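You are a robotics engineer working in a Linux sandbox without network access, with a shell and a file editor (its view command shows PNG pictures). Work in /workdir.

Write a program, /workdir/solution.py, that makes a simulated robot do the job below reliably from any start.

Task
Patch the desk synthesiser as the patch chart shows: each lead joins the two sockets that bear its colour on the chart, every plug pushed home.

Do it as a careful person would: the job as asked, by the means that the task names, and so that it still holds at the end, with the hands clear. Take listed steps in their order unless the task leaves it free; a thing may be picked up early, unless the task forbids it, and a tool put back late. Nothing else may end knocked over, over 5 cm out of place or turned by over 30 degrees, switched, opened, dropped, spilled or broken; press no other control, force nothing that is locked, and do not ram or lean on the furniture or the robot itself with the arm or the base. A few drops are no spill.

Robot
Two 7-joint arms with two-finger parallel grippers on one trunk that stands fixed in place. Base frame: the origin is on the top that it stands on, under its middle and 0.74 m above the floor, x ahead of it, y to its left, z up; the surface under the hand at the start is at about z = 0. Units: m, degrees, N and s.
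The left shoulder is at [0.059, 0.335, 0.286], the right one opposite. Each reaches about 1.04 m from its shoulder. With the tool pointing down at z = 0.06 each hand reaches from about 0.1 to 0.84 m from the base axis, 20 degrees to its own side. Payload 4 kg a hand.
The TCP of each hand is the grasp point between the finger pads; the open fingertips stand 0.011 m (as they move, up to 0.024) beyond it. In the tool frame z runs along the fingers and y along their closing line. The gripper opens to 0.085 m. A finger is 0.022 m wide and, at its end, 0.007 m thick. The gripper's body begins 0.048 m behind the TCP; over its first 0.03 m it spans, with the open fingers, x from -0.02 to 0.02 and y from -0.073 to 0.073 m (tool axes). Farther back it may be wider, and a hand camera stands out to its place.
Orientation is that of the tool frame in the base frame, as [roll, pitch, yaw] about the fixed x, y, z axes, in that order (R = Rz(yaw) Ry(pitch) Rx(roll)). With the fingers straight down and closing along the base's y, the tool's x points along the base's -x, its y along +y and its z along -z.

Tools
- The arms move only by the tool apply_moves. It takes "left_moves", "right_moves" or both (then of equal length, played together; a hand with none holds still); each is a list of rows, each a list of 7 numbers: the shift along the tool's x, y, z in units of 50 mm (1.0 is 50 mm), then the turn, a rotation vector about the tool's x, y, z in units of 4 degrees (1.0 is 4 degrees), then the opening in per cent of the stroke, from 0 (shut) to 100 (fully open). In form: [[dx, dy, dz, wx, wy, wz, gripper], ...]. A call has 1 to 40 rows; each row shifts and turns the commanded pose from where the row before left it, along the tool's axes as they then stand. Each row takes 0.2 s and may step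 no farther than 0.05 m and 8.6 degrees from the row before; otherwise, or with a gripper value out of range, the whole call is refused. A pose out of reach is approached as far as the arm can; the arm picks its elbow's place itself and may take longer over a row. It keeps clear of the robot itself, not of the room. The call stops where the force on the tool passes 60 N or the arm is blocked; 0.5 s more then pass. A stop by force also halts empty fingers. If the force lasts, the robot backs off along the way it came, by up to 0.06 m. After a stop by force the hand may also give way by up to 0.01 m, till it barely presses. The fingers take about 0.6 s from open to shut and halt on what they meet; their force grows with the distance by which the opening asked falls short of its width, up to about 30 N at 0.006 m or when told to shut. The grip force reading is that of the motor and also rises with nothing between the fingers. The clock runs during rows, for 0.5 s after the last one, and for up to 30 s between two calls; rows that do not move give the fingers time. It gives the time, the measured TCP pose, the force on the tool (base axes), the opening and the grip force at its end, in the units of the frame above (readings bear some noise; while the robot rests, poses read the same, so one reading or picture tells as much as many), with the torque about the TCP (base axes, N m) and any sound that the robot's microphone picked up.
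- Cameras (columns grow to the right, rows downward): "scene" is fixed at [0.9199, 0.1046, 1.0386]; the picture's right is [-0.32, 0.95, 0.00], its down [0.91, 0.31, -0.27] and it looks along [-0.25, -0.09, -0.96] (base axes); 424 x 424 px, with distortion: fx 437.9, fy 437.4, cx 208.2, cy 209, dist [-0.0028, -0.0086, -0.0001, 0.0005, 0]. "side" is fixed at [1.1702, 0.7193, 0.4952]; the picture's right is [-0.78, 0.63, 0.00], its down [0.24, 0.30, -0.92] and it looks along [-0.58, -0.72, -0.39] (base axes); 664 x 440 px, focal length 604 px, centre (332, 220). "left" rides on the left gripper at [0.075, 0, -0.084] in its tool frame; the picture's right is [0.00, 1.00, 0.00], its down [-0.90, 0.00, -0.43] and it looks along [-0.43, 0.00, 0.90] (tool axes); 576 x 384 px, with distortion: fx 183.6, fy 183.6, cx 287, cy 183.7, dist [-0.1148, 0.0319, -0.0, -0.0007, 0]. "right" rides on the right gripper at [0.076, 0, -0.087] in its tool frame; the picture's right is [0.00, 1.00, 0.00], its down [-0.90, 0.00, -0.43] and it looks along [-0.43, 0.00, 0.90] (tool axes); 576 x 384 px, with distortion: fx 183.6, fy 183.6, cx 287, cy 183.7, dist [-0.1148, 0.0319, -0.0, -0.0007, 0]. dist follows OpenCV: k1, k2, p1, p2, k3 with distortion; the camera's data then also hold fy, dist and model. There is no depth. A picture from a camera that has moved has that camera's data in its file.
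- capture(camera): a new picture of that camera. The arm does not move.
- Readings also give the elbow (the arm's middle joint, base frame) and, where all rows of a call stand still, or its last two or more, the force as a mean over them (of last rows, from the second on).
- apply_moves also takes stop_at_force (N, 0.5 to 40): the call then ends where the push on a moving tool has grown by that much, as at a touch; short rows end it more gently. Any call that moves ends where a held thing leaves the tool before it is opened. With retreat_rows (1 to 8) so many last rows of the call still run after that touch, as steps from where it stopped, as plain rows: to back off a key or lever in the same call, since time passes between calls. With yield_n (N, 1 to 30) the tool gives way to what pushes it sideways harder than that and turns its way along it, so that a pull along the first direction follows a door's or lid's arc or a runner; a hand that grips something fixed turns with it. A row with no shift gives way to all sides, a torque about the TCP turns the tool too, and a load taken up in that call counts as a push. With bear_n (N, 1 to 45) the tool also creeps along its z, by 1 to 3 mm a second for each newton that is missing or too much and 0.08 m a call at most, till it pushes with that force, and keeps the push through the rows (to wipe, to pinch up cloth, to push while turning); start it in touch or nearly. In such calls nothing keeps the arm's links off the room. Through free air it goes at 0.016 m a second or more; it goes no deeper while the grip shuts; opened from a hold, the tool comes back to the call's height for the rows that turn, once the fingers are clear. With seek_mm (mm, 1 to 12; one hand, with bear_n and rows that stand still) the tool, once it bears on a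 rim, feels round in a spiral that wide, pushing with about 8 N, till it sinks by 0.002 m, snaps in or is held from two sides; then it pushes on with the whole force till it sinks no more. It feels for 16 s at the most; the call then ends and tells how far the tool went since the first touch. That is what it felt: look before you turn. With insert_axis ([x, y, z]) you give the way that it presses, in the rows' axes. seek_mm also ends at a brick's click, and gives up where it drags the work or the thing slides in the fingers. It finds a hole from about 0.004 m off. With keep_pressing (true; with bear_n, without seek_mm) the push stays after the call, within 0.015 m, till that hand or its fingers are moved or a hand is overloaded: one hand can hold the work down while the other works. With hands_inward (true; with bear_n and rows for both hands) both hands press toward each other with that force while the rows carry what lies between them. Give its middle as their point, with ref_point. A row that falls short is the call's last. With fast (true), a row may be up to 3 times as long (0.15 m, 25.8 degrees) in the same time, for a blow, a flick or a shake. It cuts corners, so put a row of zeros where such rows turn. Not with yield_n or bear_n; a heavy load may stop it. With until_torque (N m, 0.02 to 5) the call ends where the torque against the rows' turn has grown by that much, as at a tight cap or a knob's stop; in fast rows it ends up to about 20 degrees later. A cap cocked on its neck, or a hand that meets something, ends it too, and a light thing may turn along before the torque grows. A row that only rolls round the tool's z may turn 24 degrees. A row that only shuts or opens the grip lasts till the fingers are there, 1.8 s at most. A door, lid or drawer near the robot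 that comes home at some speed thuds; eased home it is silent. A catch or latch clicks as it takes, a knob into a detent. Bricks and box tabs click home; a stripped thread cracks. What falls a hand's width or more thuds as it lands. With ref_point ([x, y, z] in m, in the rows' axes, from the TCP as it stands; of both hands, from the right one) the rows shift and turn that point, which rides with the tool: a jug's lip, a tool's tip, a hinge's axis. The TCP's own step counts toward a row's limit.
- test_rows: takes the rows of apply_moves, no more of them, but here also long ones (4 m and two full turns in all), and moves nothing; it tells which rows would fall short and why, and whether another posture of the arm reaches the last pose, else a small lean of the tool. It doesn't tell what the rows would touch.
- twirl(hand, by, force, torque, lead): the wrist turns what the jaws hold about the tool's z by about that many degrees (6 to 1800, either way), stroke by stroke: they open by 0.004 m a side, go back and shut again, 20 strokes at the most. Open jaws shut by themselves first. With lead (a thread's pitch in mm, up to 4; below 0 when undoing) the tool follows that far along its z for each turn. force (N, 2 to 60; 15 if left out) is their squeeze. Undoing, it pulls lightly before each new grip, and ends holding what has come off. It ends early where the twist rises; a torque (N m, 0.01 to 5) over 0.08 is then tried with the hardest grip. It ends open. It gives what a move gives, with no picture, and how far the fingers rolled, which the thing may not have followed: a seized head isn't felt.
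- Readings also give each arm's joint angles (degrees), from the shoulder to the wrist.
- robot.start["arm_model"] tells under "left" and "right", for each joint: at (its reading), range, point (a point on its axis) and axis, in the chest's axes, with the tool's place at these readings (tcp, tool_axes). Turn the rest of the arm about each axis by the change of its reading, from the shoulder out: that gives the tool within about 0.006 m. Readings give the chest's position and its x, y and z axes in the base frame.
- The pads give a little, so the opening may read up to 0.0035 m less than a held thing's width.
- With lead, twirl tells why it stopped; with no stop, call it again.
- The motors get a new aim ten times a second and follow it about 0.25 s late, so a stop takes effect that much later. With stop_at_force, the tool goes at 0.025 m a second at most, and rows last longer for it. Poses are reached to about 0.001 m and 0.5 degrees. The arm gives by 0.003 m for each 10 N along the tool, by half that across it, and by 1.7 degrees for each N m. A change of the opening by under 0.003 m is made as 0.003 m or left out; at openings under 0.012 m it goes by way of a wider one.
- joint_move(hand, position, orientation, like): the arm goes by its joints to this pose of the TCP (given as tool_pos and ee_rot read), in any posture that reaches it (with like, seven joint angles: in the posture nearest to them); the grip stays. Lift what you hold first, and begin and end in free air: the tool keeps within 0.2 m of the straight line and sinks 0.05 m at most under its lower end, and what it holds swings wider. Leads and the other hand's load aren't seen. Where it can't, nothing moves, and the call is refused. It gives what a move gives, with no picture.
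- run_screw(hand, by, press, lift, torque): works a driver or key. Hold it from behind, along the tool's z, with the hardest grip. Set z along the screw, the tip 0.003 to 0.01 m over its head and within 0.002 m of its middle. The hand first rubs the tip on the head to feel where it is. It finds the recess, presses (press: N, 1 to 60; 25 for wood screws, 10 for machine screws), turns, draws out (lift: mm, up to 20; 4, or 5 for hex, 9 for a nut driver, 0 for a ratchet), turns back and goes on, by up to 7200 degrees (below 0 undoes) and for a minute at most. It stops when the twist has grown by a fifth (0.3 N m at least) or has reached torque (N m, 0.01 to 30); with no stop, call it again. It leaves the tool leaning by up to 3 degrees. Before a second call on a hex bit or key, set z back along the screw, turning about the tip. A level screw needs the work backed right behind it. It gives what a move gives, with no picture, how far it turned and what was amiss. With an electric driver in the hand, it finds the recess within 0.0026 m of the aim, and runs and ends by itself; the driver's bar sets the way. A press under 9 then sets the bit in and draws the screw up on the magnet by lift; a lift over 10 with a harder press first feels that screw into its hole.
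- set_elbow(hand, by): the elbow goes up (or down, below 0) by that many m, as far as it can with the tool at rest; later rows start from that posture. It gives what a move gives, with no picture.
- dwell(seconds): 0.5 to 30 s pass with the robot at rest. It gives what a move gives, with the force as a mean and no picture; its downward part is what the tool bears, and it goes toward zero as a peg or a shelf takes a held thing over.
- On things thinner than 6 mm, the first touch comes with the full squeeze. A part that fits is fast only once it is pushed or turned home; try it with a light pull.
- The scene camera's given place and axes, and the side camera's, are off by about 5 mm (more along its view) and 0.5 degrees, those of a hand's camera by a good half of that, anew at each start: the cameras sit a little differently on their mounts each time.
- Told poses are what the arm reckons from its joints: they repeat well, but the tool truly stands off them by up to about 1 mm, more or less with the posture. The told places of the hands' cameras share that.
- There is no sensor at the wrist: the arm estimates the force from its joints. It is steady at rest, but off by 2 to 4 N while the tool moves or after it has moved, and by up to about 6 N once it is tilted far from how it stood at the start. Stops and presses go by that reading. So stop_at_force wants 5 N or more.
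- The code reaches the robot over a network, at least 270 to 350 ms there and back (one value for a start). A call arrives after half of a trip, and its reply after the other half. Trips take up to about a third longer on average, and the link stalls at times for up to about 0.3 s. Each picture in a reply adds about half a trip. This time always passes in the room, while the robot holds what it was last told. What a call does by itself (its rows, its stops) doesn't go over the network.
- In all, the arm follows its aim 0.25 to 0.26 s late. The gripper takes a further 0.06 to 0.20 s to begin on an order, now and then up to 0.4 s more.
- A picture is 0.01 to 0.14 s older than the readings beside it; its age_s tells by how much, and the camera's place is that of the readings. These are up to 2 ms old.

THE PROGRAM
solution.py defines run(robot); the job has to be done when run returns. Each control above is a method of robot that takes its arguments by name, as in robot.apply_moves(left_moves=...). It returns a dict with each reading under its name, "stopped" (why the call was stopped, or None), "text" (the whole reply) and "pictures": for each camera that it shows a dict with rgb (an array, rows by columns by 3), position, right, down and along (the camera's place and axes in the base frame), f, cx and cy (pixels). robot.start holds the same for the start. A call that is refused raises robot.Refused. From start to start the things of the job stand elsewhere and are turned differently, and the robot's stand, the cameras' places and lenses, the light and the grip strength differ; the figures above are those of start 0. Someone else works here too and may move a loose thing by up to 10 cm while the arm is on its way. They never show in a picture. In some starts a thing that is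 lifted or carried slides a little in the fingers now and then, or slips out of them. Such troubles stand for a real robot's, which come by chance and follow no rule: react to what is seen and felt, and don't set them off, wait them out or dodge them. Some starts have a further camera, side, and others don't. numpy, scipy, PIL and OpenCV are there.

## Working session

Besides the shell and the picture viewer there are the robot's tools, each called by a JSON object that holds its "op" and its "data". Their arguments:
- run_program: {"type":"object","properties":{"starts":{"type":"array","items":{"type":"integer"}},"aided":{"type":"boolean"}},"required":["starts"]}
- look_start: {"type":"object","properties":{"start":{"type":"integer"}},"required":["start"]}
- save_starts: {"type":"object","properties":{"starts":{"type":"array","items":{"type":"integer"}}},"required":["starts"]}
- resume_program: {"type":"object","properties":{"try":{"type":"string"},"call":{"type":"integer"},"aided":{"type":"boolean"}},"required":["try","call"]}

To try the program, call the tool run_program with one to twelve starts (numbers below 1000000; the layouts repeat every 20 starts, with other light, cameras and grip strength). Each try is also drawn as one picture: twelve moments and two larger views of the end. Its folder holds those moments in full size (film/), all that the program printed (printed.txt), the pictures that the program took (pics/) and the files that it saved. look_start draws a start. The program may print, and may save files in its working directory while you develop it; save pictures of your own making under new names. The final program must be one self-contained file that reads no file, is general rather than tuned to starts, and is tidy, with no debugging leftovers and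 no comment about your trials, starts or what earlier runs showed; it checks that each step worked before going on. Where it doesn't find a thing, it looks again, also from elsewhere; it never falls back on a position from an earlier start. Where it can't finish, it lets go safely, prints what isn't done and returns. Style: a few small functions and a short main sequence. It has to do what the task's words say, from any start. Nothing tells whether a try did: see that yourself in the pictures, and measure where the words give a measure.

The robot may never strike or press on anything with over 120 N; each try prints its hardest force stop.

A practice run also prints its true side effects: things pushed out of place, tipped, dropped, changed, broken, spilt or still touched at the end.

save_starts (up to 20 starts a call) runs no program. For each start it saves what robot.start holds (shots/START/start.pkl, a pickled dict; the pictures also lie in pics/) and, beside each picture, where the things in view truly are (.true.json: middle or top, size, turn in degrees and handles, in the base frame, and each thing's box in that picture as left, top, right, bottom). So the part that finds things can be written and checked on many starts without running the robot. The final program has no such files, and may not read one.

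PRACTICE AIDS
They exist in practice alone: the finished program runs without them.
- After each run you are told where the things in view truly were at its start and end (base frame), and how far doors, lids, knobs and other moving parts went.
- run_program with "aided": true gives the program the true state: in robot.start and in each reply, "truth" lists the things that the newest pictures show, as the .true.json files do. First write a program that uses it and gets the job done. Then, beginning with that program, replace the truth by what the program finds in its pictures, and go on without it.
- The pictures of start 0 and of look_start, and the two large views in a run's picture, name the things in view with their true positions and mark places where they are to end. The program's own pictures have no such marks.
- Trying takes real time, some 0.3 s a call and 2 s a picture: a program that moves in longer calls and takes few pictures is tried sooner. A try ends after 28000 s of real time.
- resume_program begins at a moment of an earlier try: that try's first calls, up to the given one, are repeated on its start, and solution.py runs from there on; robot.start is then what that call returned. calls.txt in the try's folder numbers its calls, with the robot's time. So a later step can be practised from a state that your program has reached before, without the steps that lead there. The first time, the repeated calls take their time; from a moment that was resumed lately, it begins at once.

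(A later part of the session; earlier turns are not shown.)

```bash
cd /workdir; cat src/f_desk.py src/g_pick.py
```

```text
# ---------------------------------------------------------------- keeping clear

# The leads that are in stand as arches; a hand at this height passes over them.
OVER_ARCHES = 0.27


def box_gap(points, low, high):
    return np.linalg.norm(np.maximum(np.maximum(low - points, points - high), 0), axis=-1)


def crowding(gaps, radii):
    """A penalty that passes 1 where balls come within a few millimetres of something."""
    return np.sum(2 * np.maximum(1 - (gaps - radii) / np.minimum(0.7 * radii, 0.02), 0) ** 2)


class Desk:
    """What is known of the job: where the synthesiser and the chart stand, and what is plugged in."""

    def __init__(self, synth, chart):
        self.synth, self.chart = synth, chart
        self.stands = {}  # the synthesiser's stand as each arm reckons it
        self.patches, self.seated, self.doubtful, self.missed = {}, set(), set(), []

    def colour_in(self, index):
        """The colour of the plug that is seated in a socket, or None."""
        return next((colour for colour, pair in self.patches.items() if index in self.seated & set(pair)), None)

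    def gaps(self, points):
        """Distance from each point to the synthesiser, the plugs in it and the chart."""
        local, board = from_base(self.synth, points), from_base(self.chart, points)
        gaps = [box_gap(local, [-0.12, -0.15, 0], [0.075, 0.15, PANEL])]
        gaps += [box_gap(local, knob - 0.008, knob + 0.008) for knob in KNOBS]
        gaps += [box_gap(local, SOCKETS[k] - 0.005, SOCKETS[k] + [0.005, 0.005, 0.05]) for k in self.seated]
        face = board @ [np.sin(CHART_SLANT), 0, np.cos(CHART_SLANT)]
        gaps += [box_gap(np.c_[board, face], [-0.18, -0.215, 0, -1], [0.005, 0.215, 0.265, 0.003])]
        return np.min(gaps, axis=0)

    def under(self, points):
        """The height of the table or the panel at these places."""
        return PANEL * (box_gap(from_base(self.synth, points)[..., :2], [-0.12, -0.15], [0.075, 0.15]) == 0)

    def hides(self, view, point):
        """Whether the chart or the synthesiser stands between the camera and the point."""
        return (self.gaps(np.linspace(point + 0.01 * UP, view.place, 200)) == 0).sum() > 1


def body(rig, hand, pose, opening=None):
    """Strain and balls of a hand and its arm at a pose."""
    strain, links = arm_strain(hand, rig.shoulder[hand], pose)
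    balls = hand_balls(max(0.005, 0.000425 * (rig.opening[hand] if opening is None else opening)))
    return strain, np.vstack([np.c_[balls[:, :3] @ pose[1].T + pose[0], balls[:, 3]], links])


def cost(rig, desk, goals, opening=None):
    """Strain and crowding with these hands at their goals and any other where it is."""
    poses = {hand: goals.get(hand) or rig.pose(hand) for hand in SIDE}
    bodies = {hand: body(rig, hand, poses[hand], opening if hand in goals else None) for hand in SIDE}
    left, right = (position - np.outer(np.linspace(0, 0.3, 16), axes[:, 2]) for position, axes in poses.values())
    total = (max(0.11 - cdist(left, right).min(), 0) / 0.015) ** 2
    for hand in goals:
        (strain, balls), others = bodies[hand], bodies[OTHER[hand]][1]
        gaps = (cdist(balls[:, :3], others[:, :3]) - others[:, 3]).min(axis=1) - 0.015
        total += strain + crowding(np.minimum(gaps, desk.gaps(balls[:, :3])), balls[:, 3])
    return total


def travel(rig, desk, hand, goal, floor=0.0, speed=0.25):
    """Go to a pose straight, or by way of the lowest level above floor that is clear."""
    start, routes = rig.pose(hand), []
    for level in [floor] + [z for z in (0.16, 0.24, 0.34) if z > floor]:
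        stops = [(p + UP * max(level - p[2], 0), axes) for p, axes in (start, goal)]
        worst = max(cost(rig, desk, {hand: pose}) for pose in between(hand, *stops, np.linspace(0.1, 0.9, 9)))
        routes.append((max(worst, 0.8) + level, stops))
    for stop in min(routes, key=lambda route: route[0])[1] + [goal]:
        here = rig.pose(hand)
        if np.linalg.norm(stop[0] - here[0]) > 0.006 or not np.allclose(stop[1], here[1], atol=0.03):
            rig.move({hand: stop}, speed)


def rest_pose(hand):
    return np.array([0.48, 0.5 * SIDE[hand], 0.32]), leaning(np.pi + 1.5 * SIDE[hand], 0)


def settle_arm(rig, hand):
    """Bring an arm whose hand is high in free air to rest in its usual posture."""
    if np.abs(np.subtract(rig.last[hand + "_joint angles"], USUAL_JOINTS)).max() > 45:
        rig.unwind(hand, rest_pose(hand))


def park(rig, desk, hand):
    if np.linalg.norm(rig.pose(hand)[0] - rest_pose(hand)[0]) > 0.01:
        try:
            travel(rig, desk, hand, rest_pose(hand), floor=OVER_ARCHES)
        except Shortfall:
            rig.unwind(hand, rest_pose(hand))
        settle_arm(rig, hand)


# ---------------------------------------------------------------- survey

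def vantage_views(rig):
    """Pictures of the whole desk: from the fixed cameras, then from each hand held high."""
    for camera in rig.cameras:
        yield rig.look(camera)
    for x, hand in itertools.product((0.5, 0.58), SIDE):
        rig.move({hand: (np.array([x, 0.1 * SIDE[hand], 0.34]), leaning(np.pi + 1.3 * SIDE[hand], -0.15))})
        view = rig.look(hand)
        rig.move({hand: rest_pose(hand)})
        yield view


def find_desk(rig):
    """Find the synthesiser and the chart, and read the chart."""
    synth = chart = patches = None
    for view in vantage_views(rig):
        if synth is None:
            likeness, stand = find_thing(view, SYNTH_PATTERN)
            synth = stand if likeness > 0.75 else None
        if patches is None:
            likeness, chart = find_thing(view, CHART_PATTERN)
            patches = read_chart(view, chart) if likeness > 0.75 else None
        if synth is not None and patches:
            desk = Desk(synth, chart)
            desk.patches = patches
            return desk
    raise Trouble("the synthesiser or its chart can't be made out")


def calibrate(rig, desk, hand):
    """Look at the sockets from several sides to learn how the hand's camera sits."""
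    side, views = SIDE[hand], []
    for x, y, z, swing, lean in ((0.0, 0.11, 0.17, -75, -10), (0.0, 0.06, 0.15, -45, 5), (0.04, 0.07, 0.15, -10, 5),
                                 (0.02, 0.05, 0.16, 10, 25), (0.02, -0.02, 0.13, 25, 35)):
        options = [(to_base(desk.synth, [x, side * y, z]),
                    leaning(desk.synth[3] + np.pi - side * np.radians(swing + extra), np.radians(lean)))
                   for extra in (0, -15, 15, -30, 30)]
        travel(rig, desk, hand, min(options, key=lambda pose: max(cost(rig, desk, {hand: pose}), 0.4)))
        rig.wait(0.5)
        views.append(rig.look(hand))
    rig.mount[hand], desk.stands[hand] = fit_mount(views, desk.synth)
    desk.synth = np.mean(list(desk.stands.values()), axis=0)
    note("mount", hand, rig.mount[hand], desk.stands[hand])  # DEV
    park(rig, desk, hand)


def search_synth(desk, views):
    """The shift and turn of the synthesiser that best explain the bare sockets and seated plugs in these views."""
    step, spare, half = 0.002, 50, 120
    span = np.arange(-half, half + 1) * step
    maps = {colour: 0 for colour in map(desk.colour_in, range(len(SOCKETS)))}
    for view, colour in itertools.product(views, maps):
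        if colour:
            barrel = view.sample(tint(view, colour), lattice(span, span, PANEL + np.array([0.008, 0.016, 0.024])), 0)
            maps[colour] += barrel.reshape(len(span), len(span), -1).min(axis=2)
        else:
            likeness = maximum_filter(match_nut(view, PANEL * UP, half * step, step / 4), 7)[::4, ::4]
            maps[colour] += np.clip(4 * (likeness - 0.5), 0, 1)
    found = []
    for yaw in np.radians(np.arange(-36, 36.5, 1)):
        corners = np.rint(SOCKETS @ turn(UP * yaw).T / step).astype(int) + half - spare
        score = sum(maps[desk.colour_in(k)][i:i + 2 * spare + 1, j:j + 2 * spare + 1]
                    for k, (i, j, _) in enumerate(corners))
        i, j = np.unravel_index(score.argmax(), score.shape)
        found.append((score[i, j], (i - spare) * step, (j - spare) * step, yaw))
    _, x, y, yaw = max(found)
    note("search", max(found))  # DEV
    return np.r_[turn(UP * desk.synth[3]) @ [x, y, 0], yaw]


def follow_synth(desk, views):
    """Check that the sockets are where they were, and find them anew if the synthesiser has been moved."""
    def placed(change):
        return [view.within(desk.stands[view.camera] + change) for view in views]

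    def count(change):
        return sum(len(spot_sockets(view, 0.002)[0]) for view in placed(change))
    in_place = count(0)
    if in_place < 3 * len(views):
        change = search_synth(desk, placed(0))
        for reach in (0.006, 0.002):
            spotted = [spot_sockets(view, reach) for view in placed(change)]
            change += solve(lambda x: np.concatenate(list(map(socket_misfit, placed(change + x), spotted))),
                            [0.003, 0.003, 1e-5, 0.02])
        note("follow", in_place, count(change), change)  # DEV
        if count(change) >= max(in_place + 2, 3):
            desk.synth = desk.synth + change
            desk.stands = {hand: stand + change for hand, stand in desk.stands.items()}


def survey(rig):
    rig.move({hand: (rig.pose(hand)[0] * [1, 1, 0] + 0.35 * UP, rig.pose(hand)[1]) for hand in SIDE})
    for hand in SIDE:
        settle_arm(rig, hand)
    rig.move({hand: rest_pose(hand) for hand in SIDE})
    desk = find_desk(rig)
    for hand in SIDE:
        calibrate(rig, desk, hand)
    return desk


# ---------------------------------------------------------------- picking a lead up

LEVEL_DIRECTIONS = np.array([heading(angle) for angle in np.radians(np.arange(0, 360, 10))])


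def lying_plugs(view, desk, colour, middle, reach, least):
    """Plugs of this colour that lie on the table or the panel within reach of middle."""
    span = np.arange(-reach, reach, 0.002)
    centres = lattice(span + middle[0], span + middle[1], [BARREL])
    centres[:, 2] += desk.under(centres)
    return [plug for score, plug in search_plugs([view], colour, centres, LEVEL_DIRECTIONS)
            if score > least and not desk.hides(view, plug[0])]


def hands_for(desk, point):
    """Both hands, the one on the point's side of the synthesiser first."""
    return sorted(SIDE, key=lambda hand: -SIDE[hand] * from_base(desk.synth, point)[1])


def look_down(rig, desk, hand, point):
    """A picture from straight above a point."""
    options = []
    for swing, lean, height in itertools.product(np.radians([90, 60, 120, 30, 0]), (0, 0.25), (0.2, 0.27)):
        axes = leaning(desk.synth[3] + np.pi + SIDE[hand] * swing, lean)
        options.append((point + height * UP - axes @ [0.075, 0, -0.085], axes))
    travel(rig, desk, hand, min(options, key=lambda pose: max(cost(rig, desk, {hand: pose}), 0.5)), floor=0.15)
    return rig.look(hand)


def likely_places(rig, desk, colour):
    """Places to look for a lead: where the fixed cameras show its colour, then all round the synthesiser."""
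    for camera in rig.cameras:
        yield from (plug[0] for plug in lying_plugs(rig.look(camera), desk, colour, desk.synth, 0.5, 0.5)[:3])
    for y, x in itertools.product((-0.25, 0.25, -0.1, 0.1, -0.42), (0.06, -0.1)):
        yield to_base(desk.synth, [x, y, 0])


def clutter(view, plug):
    """The share of the fingers' way beside a lying plug that other cables take up."""
    across = np.cross(UP, plug[1])
    strip = np.r_[-0.02:-0.007:0.001, 0.008:0.021:0.001]
    rgb = view.sample(view.rgb, plug[0] + lattice(np.arange(-0.014, 0.01, 0.002), strip, [0]) @ [plug[1], across, UP], 0)
    return np.mean(np.ptp(rgb, axis=1) > 0.35 * rgb.max(axis=1) + 0.02)


def hold_for(lean, depth, level):
    """A plug's pose in the tool frame, at this many degrees to the fingers.

    Its axis runs depth inside a corner of the pads, and that corner lies at level along the plug.
    """
    axis = np.array([np.sin(np.radians(lean)), 0, np.cos(np.radians(lean))])
    inward = np.cross([0, np.sign(lean), 0], axis)
    return np.array([-0.011 * np.sign(lean), 0, 0.024]) + depth * inward - level * axis, axis


def pinch_pose(plug, lean):
    """The tool pose that pinches a lying plug, its fingertips just touching what the plug lies on."""
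    centre, axis = hold_for(lean, BARREL, np.interp(abs(lean), [40, 90], [-0.006, -0.013]))
    axes = frame(plug[1], -UP) @ frame(axis, UP).T
    return plug[0] - axes @ centre, axes


def best_pinch(rig, desk, hand, view, plugs):
    """The plug that is easiest to pinch, and how: (cost, plug, lean). At 40 degrees it can go straight in."""
    options = []
    for plug, (lean, dislike) in itertools.product(plugs, ((40, 0), (65, 1), (90, 1), (-90, 1.2), (-65, 1.4))):
        pose = pinch_pose(plug, lean)
        dislike += 20 * clutter(view, plug) + sum(np.linalg.norm(pose[0] - place) < 0.01 for place in desk.missed)
        options.append((cost(rig, desk, {hand: pose}, 30) + dislike, plug, lean))
    return min(options, key=lambda option: option[0])


def close_on_plug(rig, hand, hold):
    """Shut the fingers. Tells if they got a plug's barrel; if not, they open again."""
    opening = rig.opening[hand]
    rig.grip(hand, 0)
    if 0.008 < rig.width(hand) < 0.0115:
        rig.held[hand] = hold
    else:
        rig.grip(hand, opening)
    return bool(rig.held[hand])


def pinch(rig, desk, hand, colour, plug, lean):
    """Close in on a lying plug, check that it is still there, and grip it."""
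    position, axes = pinch_pose(plug, lean)
    rig.opening[hand] = 30
    desk.missed.append(position)
    travel(rig, desk, hand, (position + 0.035 * UP, axes), floor=0.1)
    view = rig.look(hand)
    plug, agree = fit_plug([view], colour, plug, UP, [0.003, 0.0002, 0.003, 0.15, 0.01],
                           [(rig.tool_in(view), rig.width(hand))])
    note("pinch", colour, hand, plug[0], plug[1], agree, lean, barrel_end(view, colour, plug))  # DEV
    if min(agree) < 10:
        raise Trouble("the plug is no longer where it lay")
    position, axes = pinch_pose(plug, lean)
    rig.move({hand: (position + 0.008 * UP, axes)})
    rig.move({hand: (position, axes)}, 0.02)
    rig.wait(0.5)
    position, axes = rig.pose(hand)
    if not close_on_plug(rig, hand, ((plug[0] - position) @ axes * [1, 0, 1], unit(plug[1] @ axes * [1, 0, 1]))):
        raise Trouble("the plug was not gripped")
    rig.move({hand: (position + 0.04 * UP, axes)}, 0.08)
    rig.move({hand: (position + 0.28 * UP, axes)}, 0.15)
    rig.move({hand: (np.array([0.5, position[1], 0.37]), leaning(np.pi + 0.5 * SIDE[hand], 0))}, 0.15)


def pick_up(rig, desk, colour):
    """Find a lead and lift it by one plug."""
    for hand in SIDE:
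        park(rig, desk, hand)
    for place in likely_places(rig, desk, colour):
        hand = hands_for(desk, place)[0]
        park(rig, desk, OTHER[hand])
        view = look_down(rig, desk, hand, place)
        plugs = lying_plugs(view, desk, colour, place, 0.16, 0.65)[:2]
        if plugs:
            effort, *how = best_pinch(rig, desk, hand, view, plugs)
            note("best", colour, effort, len(plugs))  # DEV
            return pinch(rig, desk, hand, colour, *how)
    raise Trouble("the lead can't be found")
```

```bash
cd /workdir; cat src/h_hand.py src/i_insert.py src/j_job.py
```

```text
# ---------------------------------------------------------------- taking the plugs tip down

# A plug goes in with the hand leaning, so that its cable passes clear of the hand.
TAKING_HOLD = hold_for(44, 0.008, -0.008)
PUSHING_HOLD = hold_for(40, 0.012, -0.011)
STEEP_DIRECTIONS = np.array([unit([x, y, -1]) for x in np.arange(-0.45, 0.5, 0.15)
                             for y in np.arange(-0.45, 0.5, 0.15)])


def backward(hand, swing):
    """The azimuth back toward the robot, swung by so many degrees to the hand's own side."""
    return np.pi - SIDE[hand] * np.radians(swing)


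def tool_for(plug, toward, hold):
    """The tool pose, leaning toward an azimuth, at which a plug held like this has the given pose."""
    axes = frame(plug[1], heading(toward)) @ frame(hold[1], np.array([1.0, 0, 0])).T
    return plug[0] - axes @ hold[0], axes


def well_held(rig, hand):
    """Whether the pin can be set into a socket without the fingers or the camera meeting the panel."""
    if not rig.held[hand] or hand in rig.slipped:
        return False
    centre, axis = rig.held[hand]
    lowest = (np.array([0.011, 0, 0.024]) - centre) @ axis
    return 28 < np.degrees(np.arctan2(axis[0], axis[2])) < 54 and -0.002 < lowest < 0.014


def dangle(rig, holder, spot, axes):
    """The holder's pose, with these axes, from which the free plug hangs at a spot."""
    centre, way = (axes @ part for part in rig.held[holder])
    return spot + 0.07 * unit(way * [1, 1, 0]) + (0.252 + 0.058 * way[2]) * UP - centre, axes


def viewing_poses(taker, spot):
    """Poses from which a hand sees a dangling plug from different sides."""
    toward = backward(taker, 50)
    aside = heading(toward - SIDE[taker] * np.pi / 2)
    return [(spot + back * heading(toward) + shift * aside + rise * UP, leaning(toward, 0.6))
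            for back, shift, rise in ((0.04, 0.11, 0.09), (0.07, 0, 0.08), (0.1, 0.07, 0.04))]


def plan_hand_over(rig, desk, holder):
    """Where the free plug is to hang, over the bare table if both arms reach it there, and the holder's pose."""
    taker, options = OTHER[holder], []
    places = ((0.26, 0.16, 0), (0.22, 0.16, 0.2), (-0.24, 0.16, 0.6), (0, 0.24, 0.8))
    for x, (y, z, dislike) in itertools.product((-0.04, 0, -0.08), places):
        spot = to_base(desk.synth, [x, SIDE[holder] * y, z])
        poses = viewing_poses(taker, spot)[:2] + [tool_for((spot, -UP), backward(taker, 50), TAKING_HOLD)]
        for swing, lean in itertools.product((18, 0, -15), (0.3, 0.1)):
            above = dangle(rig, holder, spot, leaning(backward(holder, swing), lean))
            effort = max(cost(rig, desk, {holder: above, taker: pose}, 50) for pose in poses)
            options.append((max(effort, 0.4) + dislike, spot, above))
    note("spot", holder, min(o[0] for o in options), divmod(int(np.argmin([o[0] for o in options])), 6))  # DEV
    return min(options, key=lambda option: option[0])[1:]


def side_by_side(rig, place):
    """With both plugs held, bring the hands level, high on either side of a place."""
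    rig.move({hand: (place * [1, 1, 0] + [0, 0.065 * SIDE[hand], OVER_ARCHES], leaning(backward(hand, 30), 0.65))
              for hand in SIDE}, 0.15)


def let_dangle(rig, desk, holder):
    """Let the other plug hang free from the holder. Gives the spot where it hangs."""
    taker, (spot, above) = OTHER[holder], plan_hand_over(rig, desk, holder)
    if rig.held[taker]:
        side_by_side(rig, np.mean([rig.pose(hand)[0] for hand in SIDE], axis=0))
        side_by_side(rig, spot)
        low = leaning(backward(taker, 50), 0.7)
        rig.move({holder: above, taker: (spot + 0.03 * UP, low)}, 0.15)
        rig.grip(taker, 50)
        rig.move({taker: (spot - 0.09 * low[:, 2], low)})
        rig.wait(3)
    else:
        park(rig, desk, taker)
        crossing = desk.under(np.linspace(rig.pose(holder)[0], spot, 20)).any()
        travel(rig, desk, holder, above, floor=0.46 if crossing else 0.36, speed=0.15)
        travel(rig, desk, taker, viewing_poses(taker, spot)[0], floor=OVER_ARCHES)
    return spot


def find_dangling(rig, hand, colour, spot):
    """Look at the dangling plug from two sides. Gives its pose and the views."""
    views, span = [], np.arange(-0.09, 0.09, 0.003)
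    for pose in viewing_poses(hand, spot):
        rig.move({hand: pose})
        views.append(rig.look(hand))
        for other in views[-2::-1]:
            found = search_plugs([views[-1], other], colour, spot + lattice(span, span, span[10:]), STEEP_DIRECTIONS)
            if found: note("dangling", found[0][0], found[0][1][0] - spot)  # DEV
            if found and found[0][0] > 0.5:
                return found[0][1], [other, views[-1]]
    raise Trouble("the dangling plug can't be seen")


def hand_over(rig, desk, holder, colour):
    """Let the other plug dangle from the holder and take it, anew if need be, with the other hand."""
    taker = OTHER[holder]
    if not rig.held[taker]:
        rig.opening[taker] = 50
    spot, toward = let_dangle(rig, desk, holder), backward(taker, 50)
    plug, views = find_dangling(rig, taker, colour, spot)
    for back in (0.03, 0):
        plug, agree = fit_plug(views, colour, plug, heading(toward), [0.003, 0.003, 0.003, 0.15, 0.15])
        note("take", taker, plug[0], plug[1], agree)  # DEV
        position, axes = tool_for(plug, toward, TAKING_HOLD)
        rig.move({taker: (position + back * heading(toward), axes)}, 0.05 + 3 * back)
        views.append(rig.look(taker))
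    if not close_on_plug(rig, taker, TAKING_HOLD):
        rig.move({taker: (position - 0.06 * axes[:, 2], axes)})
        raise Trouble("the dangling plug was missed")
    side_by_side(rig, spot)


def take_both(rig, desk, colour):
    """Go on until each hand holds one of the lead's plugs well."""
    if not any(rig.held.values()):
        pick_up(rig, desk, colour)
    while not all(well_held(rig, hand) for hand in SIDE):
        holder = max(SIDE, key=lambda hand: (well_held(rig, hand), bool(rig.held[hand]), hand not in rig.slipped))
        hand_over(rig, desk, holder, colour)


# ---------------------------------------------------------------- plugging in

# The hands come to a socket along their fingers, from behind, which combs the arches forward out of the way.
RUN_UP = 0.07
SWINGS = (30, 20, 40, 10, 50, 0, 60, 75)


def azimuth(desk, hand, swing):
    """The way a hand leans over the panel: toward its back, and by swing to the hand's own side."""
    return desk.synth[3] + backward(hand, swing)


def socket_place(desk, hand, index):
    return to_base(desk.stands[hand], SOCKETS[index])


def over(socket, height, toward, hold):
    """The tool pose with a plug upright and its tip this high over a socket."""
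    return tool_for((socket + (TIP + height) * UP, -UP), toward, hold)


def drawn_back(pose, way):
    return pose[0] - way * pose[1][:, 2], pose[1]


def facing(rig, hand):
    """The azimuth toward which a hand leans now."""
    x, y, _ = rig.pose(hand)[1][:, 0]
    return np.arctan2(y, x)


def pin_tip(pose, hold):
    return pose[0] + pose[1] @ (hold[0] + TIP * hold[1])


def easiest(rig, desk, options):
    """The option, a list of goals for the hands, that costs least; earlier ones are preferred."""
    costs = [max(cost(rig, desk, goals) for goals in option) + 0.3 * k / len(options)
             for k, option in enumerate(options)]
    note("formation", min(costs), int(np.argmin(costs)), len(options))  # DEV
    return options[int(np.argmin(costs))]


def beside(desk, hand, place, shift, swing):
    """A leaning pose for a hand at a shift (forward, to its own side, up) from a place."""
    shift = turn(UP * desk.synth[3]) @ np.multiply(shift, [1, SIDE[hand], 1])
    return place + shift, leaning(azimuth(desk, hand, swing), 0.65)


def measure_hold(rig, desk, hand, colour):
    """Measure with both hands' cameras how the plug sits in a hand. Tells if it showed clearly."""
    views = [rig.look(camera) for camera in (hand, OTHER[hand])]
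    follow_synth(desk, views)
    views = [align(view, desk.stands[view.camera]) for view in views]
    position, axes = rig.tool_in(views[0])
    centre, axis = position + axes @ rig.held[hand][0], axes @ rig.held[hand][1]
    slide = barrel_end(views[0], colour, (centre, axis)) or 0
    plug, agree = fit_plug(views, colour, (centre + slide * axis, axis), axes[:, 1],
                           [0.003, 1e-5, 0.003, 0.12, 1e-4], [((position, axes), rig.width(hand))])
    note("hold", hand, round(1000 * slide, 1), agree, *[np.round([1000 * (h[0] + TIP * h[1]) @ np.cross([0, 1, 0], PUSHING_HOLD[1]), 1000 * (h[0] + TIP * h[1]) @ PUSHING_HOLD[1], np.degrees(np.arctan2(h[1][0], h[1][2]))], 1) for h in (rig.held[hand], ((plug[0] - position) @ axes, plug[1] @ axes))])  # DEV
    if agree[1] >= 5:
        rig.held[hand] = (plug[0] - position) @ axes, plug[1] @ axes
    return agree[1] >= 5


def inspect(rig, desk, hand, colour, index):
    """Hold the plug up behind its socket, where both cameras see it, and check the hold."""
    other = OTHER[hand]
    for height in (0.115, 0.14):
        options = []
        for back, aside, swing, other_swing in itertools.product((0.045, 0.02), (0.11, 0.13), SWINGS, (40, 55, 25, 5)):
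            toward = azimuth(desk, hand, swing)
            place = socket_place(desk, hand, index) + back * heading(toward)
            options.append([{hand: over(place, height, toward, rig.held[hand]),
                             other: beside(desk, other, place, [0.35 * aside, aside, height + 0.065], other_swing)}])
        rig.move(easiest(rig, desk, options)[0])
        if measure_hold(rig, desk, hand, colour):
            break
    else:
        rig.slipped.add(hand)
    if not well_held(rig, hand):
        raise Trouble(f"the plug sits badly in the {hand} hand")


def come_over(rig, desk, hand, index, hold, height):
    """Take a hand to the start of its run-up to a socket. The other keeps near if it holds the lead."""
    other, socket, options = OTHER[hand], socket_place(desk, hand, index), []
    if not rig.held[other]:
        park(rig, desk, other)
    for forward, swing, other_swing in itertools.product((-0.04, 0, 0.05), SWINGS, (30, 10, 50)):
        pose = over(socket, height, azimuth(desk, hand, swing), hold)
        waiting = {other: beside(desk, other, socket, [forward, 0.13, 0.13], other_swing)} if rig.held[other] else {}
        options.append([{hand: drawn_back(pose, way), **waiting} for way in (RUN_UP, -0.015)])
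    goals = easiest(rig, desk, options)[0]
    if rig.held[hand]:
        rig.move(goals)
    else:
        rig.move({**goals, hand: (np.r_[goals[hand][0][:2], OVER_ARCHES], goals[hand][1])})
        rig.move(goals)
    follow_synth(desk, [rig.look(hand)])


def sight_socket(rig, desk, hand, index):
    """Where the arm has to reckon a socket to be, by what its camera sees. Gives that place and the view."""
    view = rig.look(hand)
    aligned = align(view, desk.stands[hand])
    told, seen = (pin_tip(rig.tool_in(each), PUSHING_HOLD) for each in (view, aligned))
    return told + turn(UP * desk.synth[3]) @ (SOCKETS[index] - seen), aligned


def take_aim(rig, desk, hand, colour, index):
    """Lower the pin to just over its socket. Gives the socket's place."""
    hold = rig.held[hand]
    come_over(rig, desk, hand, index, hold, 0.015)
    toward = facing(rig, hand)
    rig.move({hand: over(socket_place(desk, hand, index), 0.015, toward, hold)}, 0.08)
    rig.wait(0.5)
    socket, view = sight_socket(rig, desk, hand, index)
    position, axes = rig.tool_in(view)
    slide = barrel_end(view, colour, (position + axes @ hold[0], axes @ hold[1]))
    note("aim", hand, slide, np.round(1000 * (socket - socket_place(desk, hand, index)), 1))  # DEV
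    if abs(slide or 0) > 0.003:
        raise Trouble(f"the plug has slid in the {hand} hand")
    rig.move({hand: over(socket, 0.004, toward, hold)}, 0.03)
    return socket


def feel_for_socket(rig, hand, socket):
    """Set the pin down lightly, each time where the socket most likely is, until it sinks in."""
    span, stroke = np.arange(-0.006, 0.0061, 0.00025), -0.009 * UP
    axes = frame(UP, heading(facing(rig, hand)))
    offsets = lattice(span, span, [0])
    places = socket + (offsets + [0.0005, 0, 0]) @ axes.T
    belief = (1 + np.sum((offsets / [0.0024, 0.0017, 1]) ** 2, axis=1)) ** -2.5
    sent, landings = np.zeros(3), [pin_tip(rig.pose(hand), rig.held[hand])]
    for _ in range(14):
        aim = places[gaussian_filter(belief.reshape(len(span), -1), 3).argmax()]
        shift = (aim - sent - np.mean(landings[-4:], axis=0)) * [1, 1, 0]
        rig.nudge(hand, [shift, 0 * shift] + [stroke / 4] * 4)
        sent += shift
        tip = pin_tip(rig.pose(hand), rig.held[hand])
        note("probe", hand, np.round(1000 * (aim - socket) @ axes, 1)[:2], np.round(1000 * (tip - socket) @ axes, 1), np.round(rig.force(hand)))  # DEV
        if tip[2] < socket[2] - 0.0012:
            return
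        belief *= 1 - 0.85 * np.exp(-(np.linalg.norm((places - tip)[:, :2], axis=1) / 0.001) ** 4)
        landings.append(tip - sent)
        rig.nudge(hand, [-stroke / 2] * 2)
    raise Trouble("the pin does not find its socket")


def press(rig, hand, unloaded, limit, floor):
    """Push down step by step, giving way sideways, up to a force, a snap or the tip's floor."""
    start = rig.pose(hand)[0]  # DEV
    for _ in range(16):
        load = rig.force(hand) - unloaded
        if rig.snapped or load[2] > limit or pin_tip(rig.pose(hand), rig.held[hand])[2] < floor:
            break
        rig.nudge(hand, [(0.0003 * load * [1, 1, 0] - 0.003 * UP) / 2] * 2)
        note("push", np.round(1000 * (rig.pose(hand)[0] - start), 1), np.round(rig.force(hand) - unloaded), rig.snapped, round(1000 * (pin_tip(rig.pose(hand), rig.held[hand])[2] - floor), 1))  # DEV


def slide_in(rig, hand, socket, unloaded):
    """Slide the pin in up to the socket's catch, and shift the grip to have the plug deep between the pads."""
    press(rig, hand, unloaded, 13, socket[2] - 0.0065)
    press(rig, hand, unloaded, 6, socket[2] - 0.014)
    tip = pin_tip(rig.pose(hand), rig.held[hand])
    if tip[2] > socket[2] - 0.005:
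        raise Trouble("the pin sticks at the socket's mouth")
    rig.relax(hand)
    rig.grip(hand, 22)
    rig.move({hand: over(tip, 0, facing(rig, hand), PUSHING_HOLD)}, 0.03)
    if not close_on_plug(rig, hand, PUSHING_HOLD):
        raise Trouble("the plug no longer stands in its socket")


def push_home(rig, hand, socket, limit):
    """Push until the plug snaps in or up to a force, and then a little more."""
    start = rig.pose(hand)[0]; f0 = rig.force(hand)  # DEV
    press(rig, hand, rig.force(hand), limit, socket[2] - 0.018)
    rig.nudge(hand, [-0.002 * UP] * 3)
    note("push", np.round(1000 * (rig.pose(hand)[0] - start), 1), np.round(rig.force(hand) - f0), rig.snapped)  # DEV
    rig.relax(hand)


def let_go(rig, hand):
    """Open, draw the fingers off the plug and lift them slowly out of the cables."""
    rig.grip(hand, 30)
    position, axes = drawn_back(rig.pose(hand), 0.035)
    rig.move({hand: (position, axes)}, 0.08)
    rig.move({hand: (np.r_[position[:2], max(position[2], 0.25)], axes)}, 0.08)


def plug_in(rig, desk, hand, colour, index):
    socket = take_aim(rig, desk, hand, colour, index)
    desk.doubtful.add(index)
    unloaded, rig.snapped = rig.force(hand), False
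    feel_for_socket(rig, hand, socket)
    slide_in(rig, hand, socket, unloaded)
    push_home(rig, hand, socket, 38)
    if not rig.snapped:
        raise Trouble("the plug does not snap in")
    desk.doubtful.remove(index)
    desk.seated.add(index)
    let_go(rig, hand)


def take_from_socket(rig, desk, hand, index):
    """Grip the plug that should be in a socket. Tells if there is one."""
    rig.grip(hand, 30)
    desk.seated.discard(index)
    desk.doubtful.add(index)
    come_over(rig, desk, hand, index, PUSHING_HOLD, -0.012)
    pose = over(sight_socket(rig, desk, hand, index)[0], -0.012, facing(rig, hand), PUSHING_HOLD)
    rig.move({hand: pose}, 0.05)
    if not close_on_plug(rig, hand, PUSHING_HOLD):
        let_go(rig, hand)
        desk.doubtful.remove(index)
    return bool(rig.held[hand])


def pull_out(rig, desk, hand, index):
    """Take the plug, if there is one, out of a socket and keep hold of it."""
    if take_from_socket(rig, desk, hand, index):
        position, axes = rig.pose(hand)
        rig.move({hand: (position + 0.035 * UP, axes)}, 0.02)
        desk.doubtful.remove(index)
        rig.move({hand: (position + 0.1 * UP, axes)}, 0.1)


def press_again(rig, desk, hand, index):
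    """Push on the plug, if there is one, in a socket."""
    if take_from_socket(rig, desk, hand, index):
        rig.snapped = False
        push_home(rig, hand, socket_place(desk, hand, index), 22)
        desk.doubtful.remove(index)
        desk.seated.add(index)
        let_go(rig, hand)


# ---------------------------------------------------------------- the job

def working_order(patches):
    """Front sockets first, so that the hands don't lean over plugs that are already in."""
    def in_the_way(first, later):
        return sum((PLACES[a][0] < PLACES[b][0]) * max(2 - abs(PLACES[a][1] - PLACES[b][1]), 0)
                   for a in patches[first] for b in patches[later])
    return min(itertools.permutations(sorted(patches, key=lambda colour: -sum(patches[colour]))),
               key=lambda order: sum(in_the_way(*pair) for pair in itertools.combinations(order, 2)))


def sockets_of(desk, colour):
    """The socket that each hand serves."""
    return dict(zip(("right", "left"), sorted(desk.patches[colour], key=lambda k: PLACES[k][::-1])))


def back_off(rig):
    """Open the empty hands and lift both clear of whatever they bear on."""
    for hand in SIDE:
        if not rig.held[hand]:
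            rig.grip(hand, max(rig.opening[hand], 30))
        position, axes = rig.pose(hand)
        if position[2] < 0.16:
            rig.move({hand: (position + 0.02 * UP, axes)}, 0.03)
            position, axes = drawn_back(rig.pose(hand), 0.03)
            rig.move({hand: (position, axes)}, 0.08)
            rig.move({hand: (np.r_[position[:2], 0.2], axes)}, 0.08)


def patch(rig, desk, colour):
    """Take a lead from whatever state it is in to having both plugs home."""
    sockets = sockets_of(desk, colour)
    for hand, index in sockets.items():
        if index in desk.doubtful and not rig.held[hand]:
            pull_out(rig, desk, hand, index)
        desk.doubtful.discard(index)
    for hand, index in sockets.items():
        if index in desk.seated and sockets[OTHER[hand]] not in desk.seated and not well_held(rig, OTHER[hand]):
            pull_out(rig, desk, hand, index)
    waiting = [hand for hand, index in sockets.items() if index not in desk.seated]
    if len(waiting) == 2:
        take_both(rig, desk, colour)
        side_by_side(rig, to_base(desk.synth, np.mean(SOCKETS[desk.patches[colour]], axis=0) - [0.02, 0, 0]))
    for hand in waiting:
        inspect(rig, desk, hand, colour, sockets[hand])
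    for hand in reversed(waiting):
        plug_in(rig, desk, hand, colour, sockets[hand])
    rig.look(rig.cameras[-1])  # DEV


def set_aside(rig, desk, colour):
    """Let go of a lead that can't be patched: on the table, unless one of its plugs is in."""
    back_off(rig)
    for hand in SIDE:
        if rig.held[hand] and not desk.seated.intersection(desk.patches[colour]):
            spot = let_dangle(rig, desk, hand)
            park(rig, desk, OTHER[hand])
            rig.move({hand: (np.r_[spot[:2], desk.under(spot) + 0.05], rig.pose(hand)[1])}, 0.1)
        if rig.held[hand]:
            let_go(rig, hand)


def persist(rig, tries, step, *arguments):
    """Carry out a step, and after any trouble back off and take it up again. Gives its result, or None."""
    for attempt in range(tries):
        try:
            if attempt:
                back_off(rig)
            return step(rig, *arguments)
        except (Trouble, rig.robot.Refused) as trouble:
            print(f"{step.__name__}: {trouble}")
            note("TROUBLE", step.__name__, trouble, rig.last["clock"])  # DEV
    return None


def looks_home(view, desk, index):
    """Whether a plug's colour reaches down to its socket's nut."""
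    slide = barrel_end(view, desk.colour_in(index), (SOCKETS[index] + (SHOULDER + NUT) * UP, -UP))
    return slide is not None and abs(slide) < 0.002


def review(rig, desk):
    """Look at the plugs from the side, and push once more on any that isn't seen twice to be home."""
    sightings = dict.fromkeys(desk.seated, 0)
    for (x, y, swing), hand in itertools.product(((0.0, 0.15, 45), (-0.05, 0.06, 10), (0.06, 0.17, 60)), SIDE):
        if min(sightings.values(), default=2) >= 2:
            break
        park(rig, desk, OTHER[hand])
        options = [[{hand: (to_base(desk.synth, [x, SIDE[hand] * y, z]), leaning(azimuth(desk, hand, swing + extra), 0.6))}]
                   for z in (0.22, 0.25) for extra in (0, -15, 15, -30)]
        travel(rig, desk, hand, easiest(rig, desk, options)[0][hand], OVER_ARCHES)
        view = rig.look(hand)
        follow_synth(desk, [view])
        view = align(view, desk.stands[hand])
        note("review", hand, [round(1000 * (barrel_end(view, desk.colour_in(k), (SOCKETS[k] + SHOULDER * UP, -UP)) or 0.099), 1) for k in sorted(desk.seated)])  # DEV
        for index in sightings:
            sightings[index] += looks_home(view, desk, index)
    for colour in desk.patches:
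        for hand, index in sockets_of(desk, colour).items():
            if sightings.get(index, 2) < 2:
                note("TROUBLE press again", colour, hand)  # DEV
                press_again(rig, desk, hand, index)


def withdraw(rig, desk):
    for hand in SIDE:
        park(rig, desk, hand)


def unfinished(desk):
    return [colour for colour in working_order(desk.patches) if not desk.seated.issuperset(desk.patches[colour])]
```

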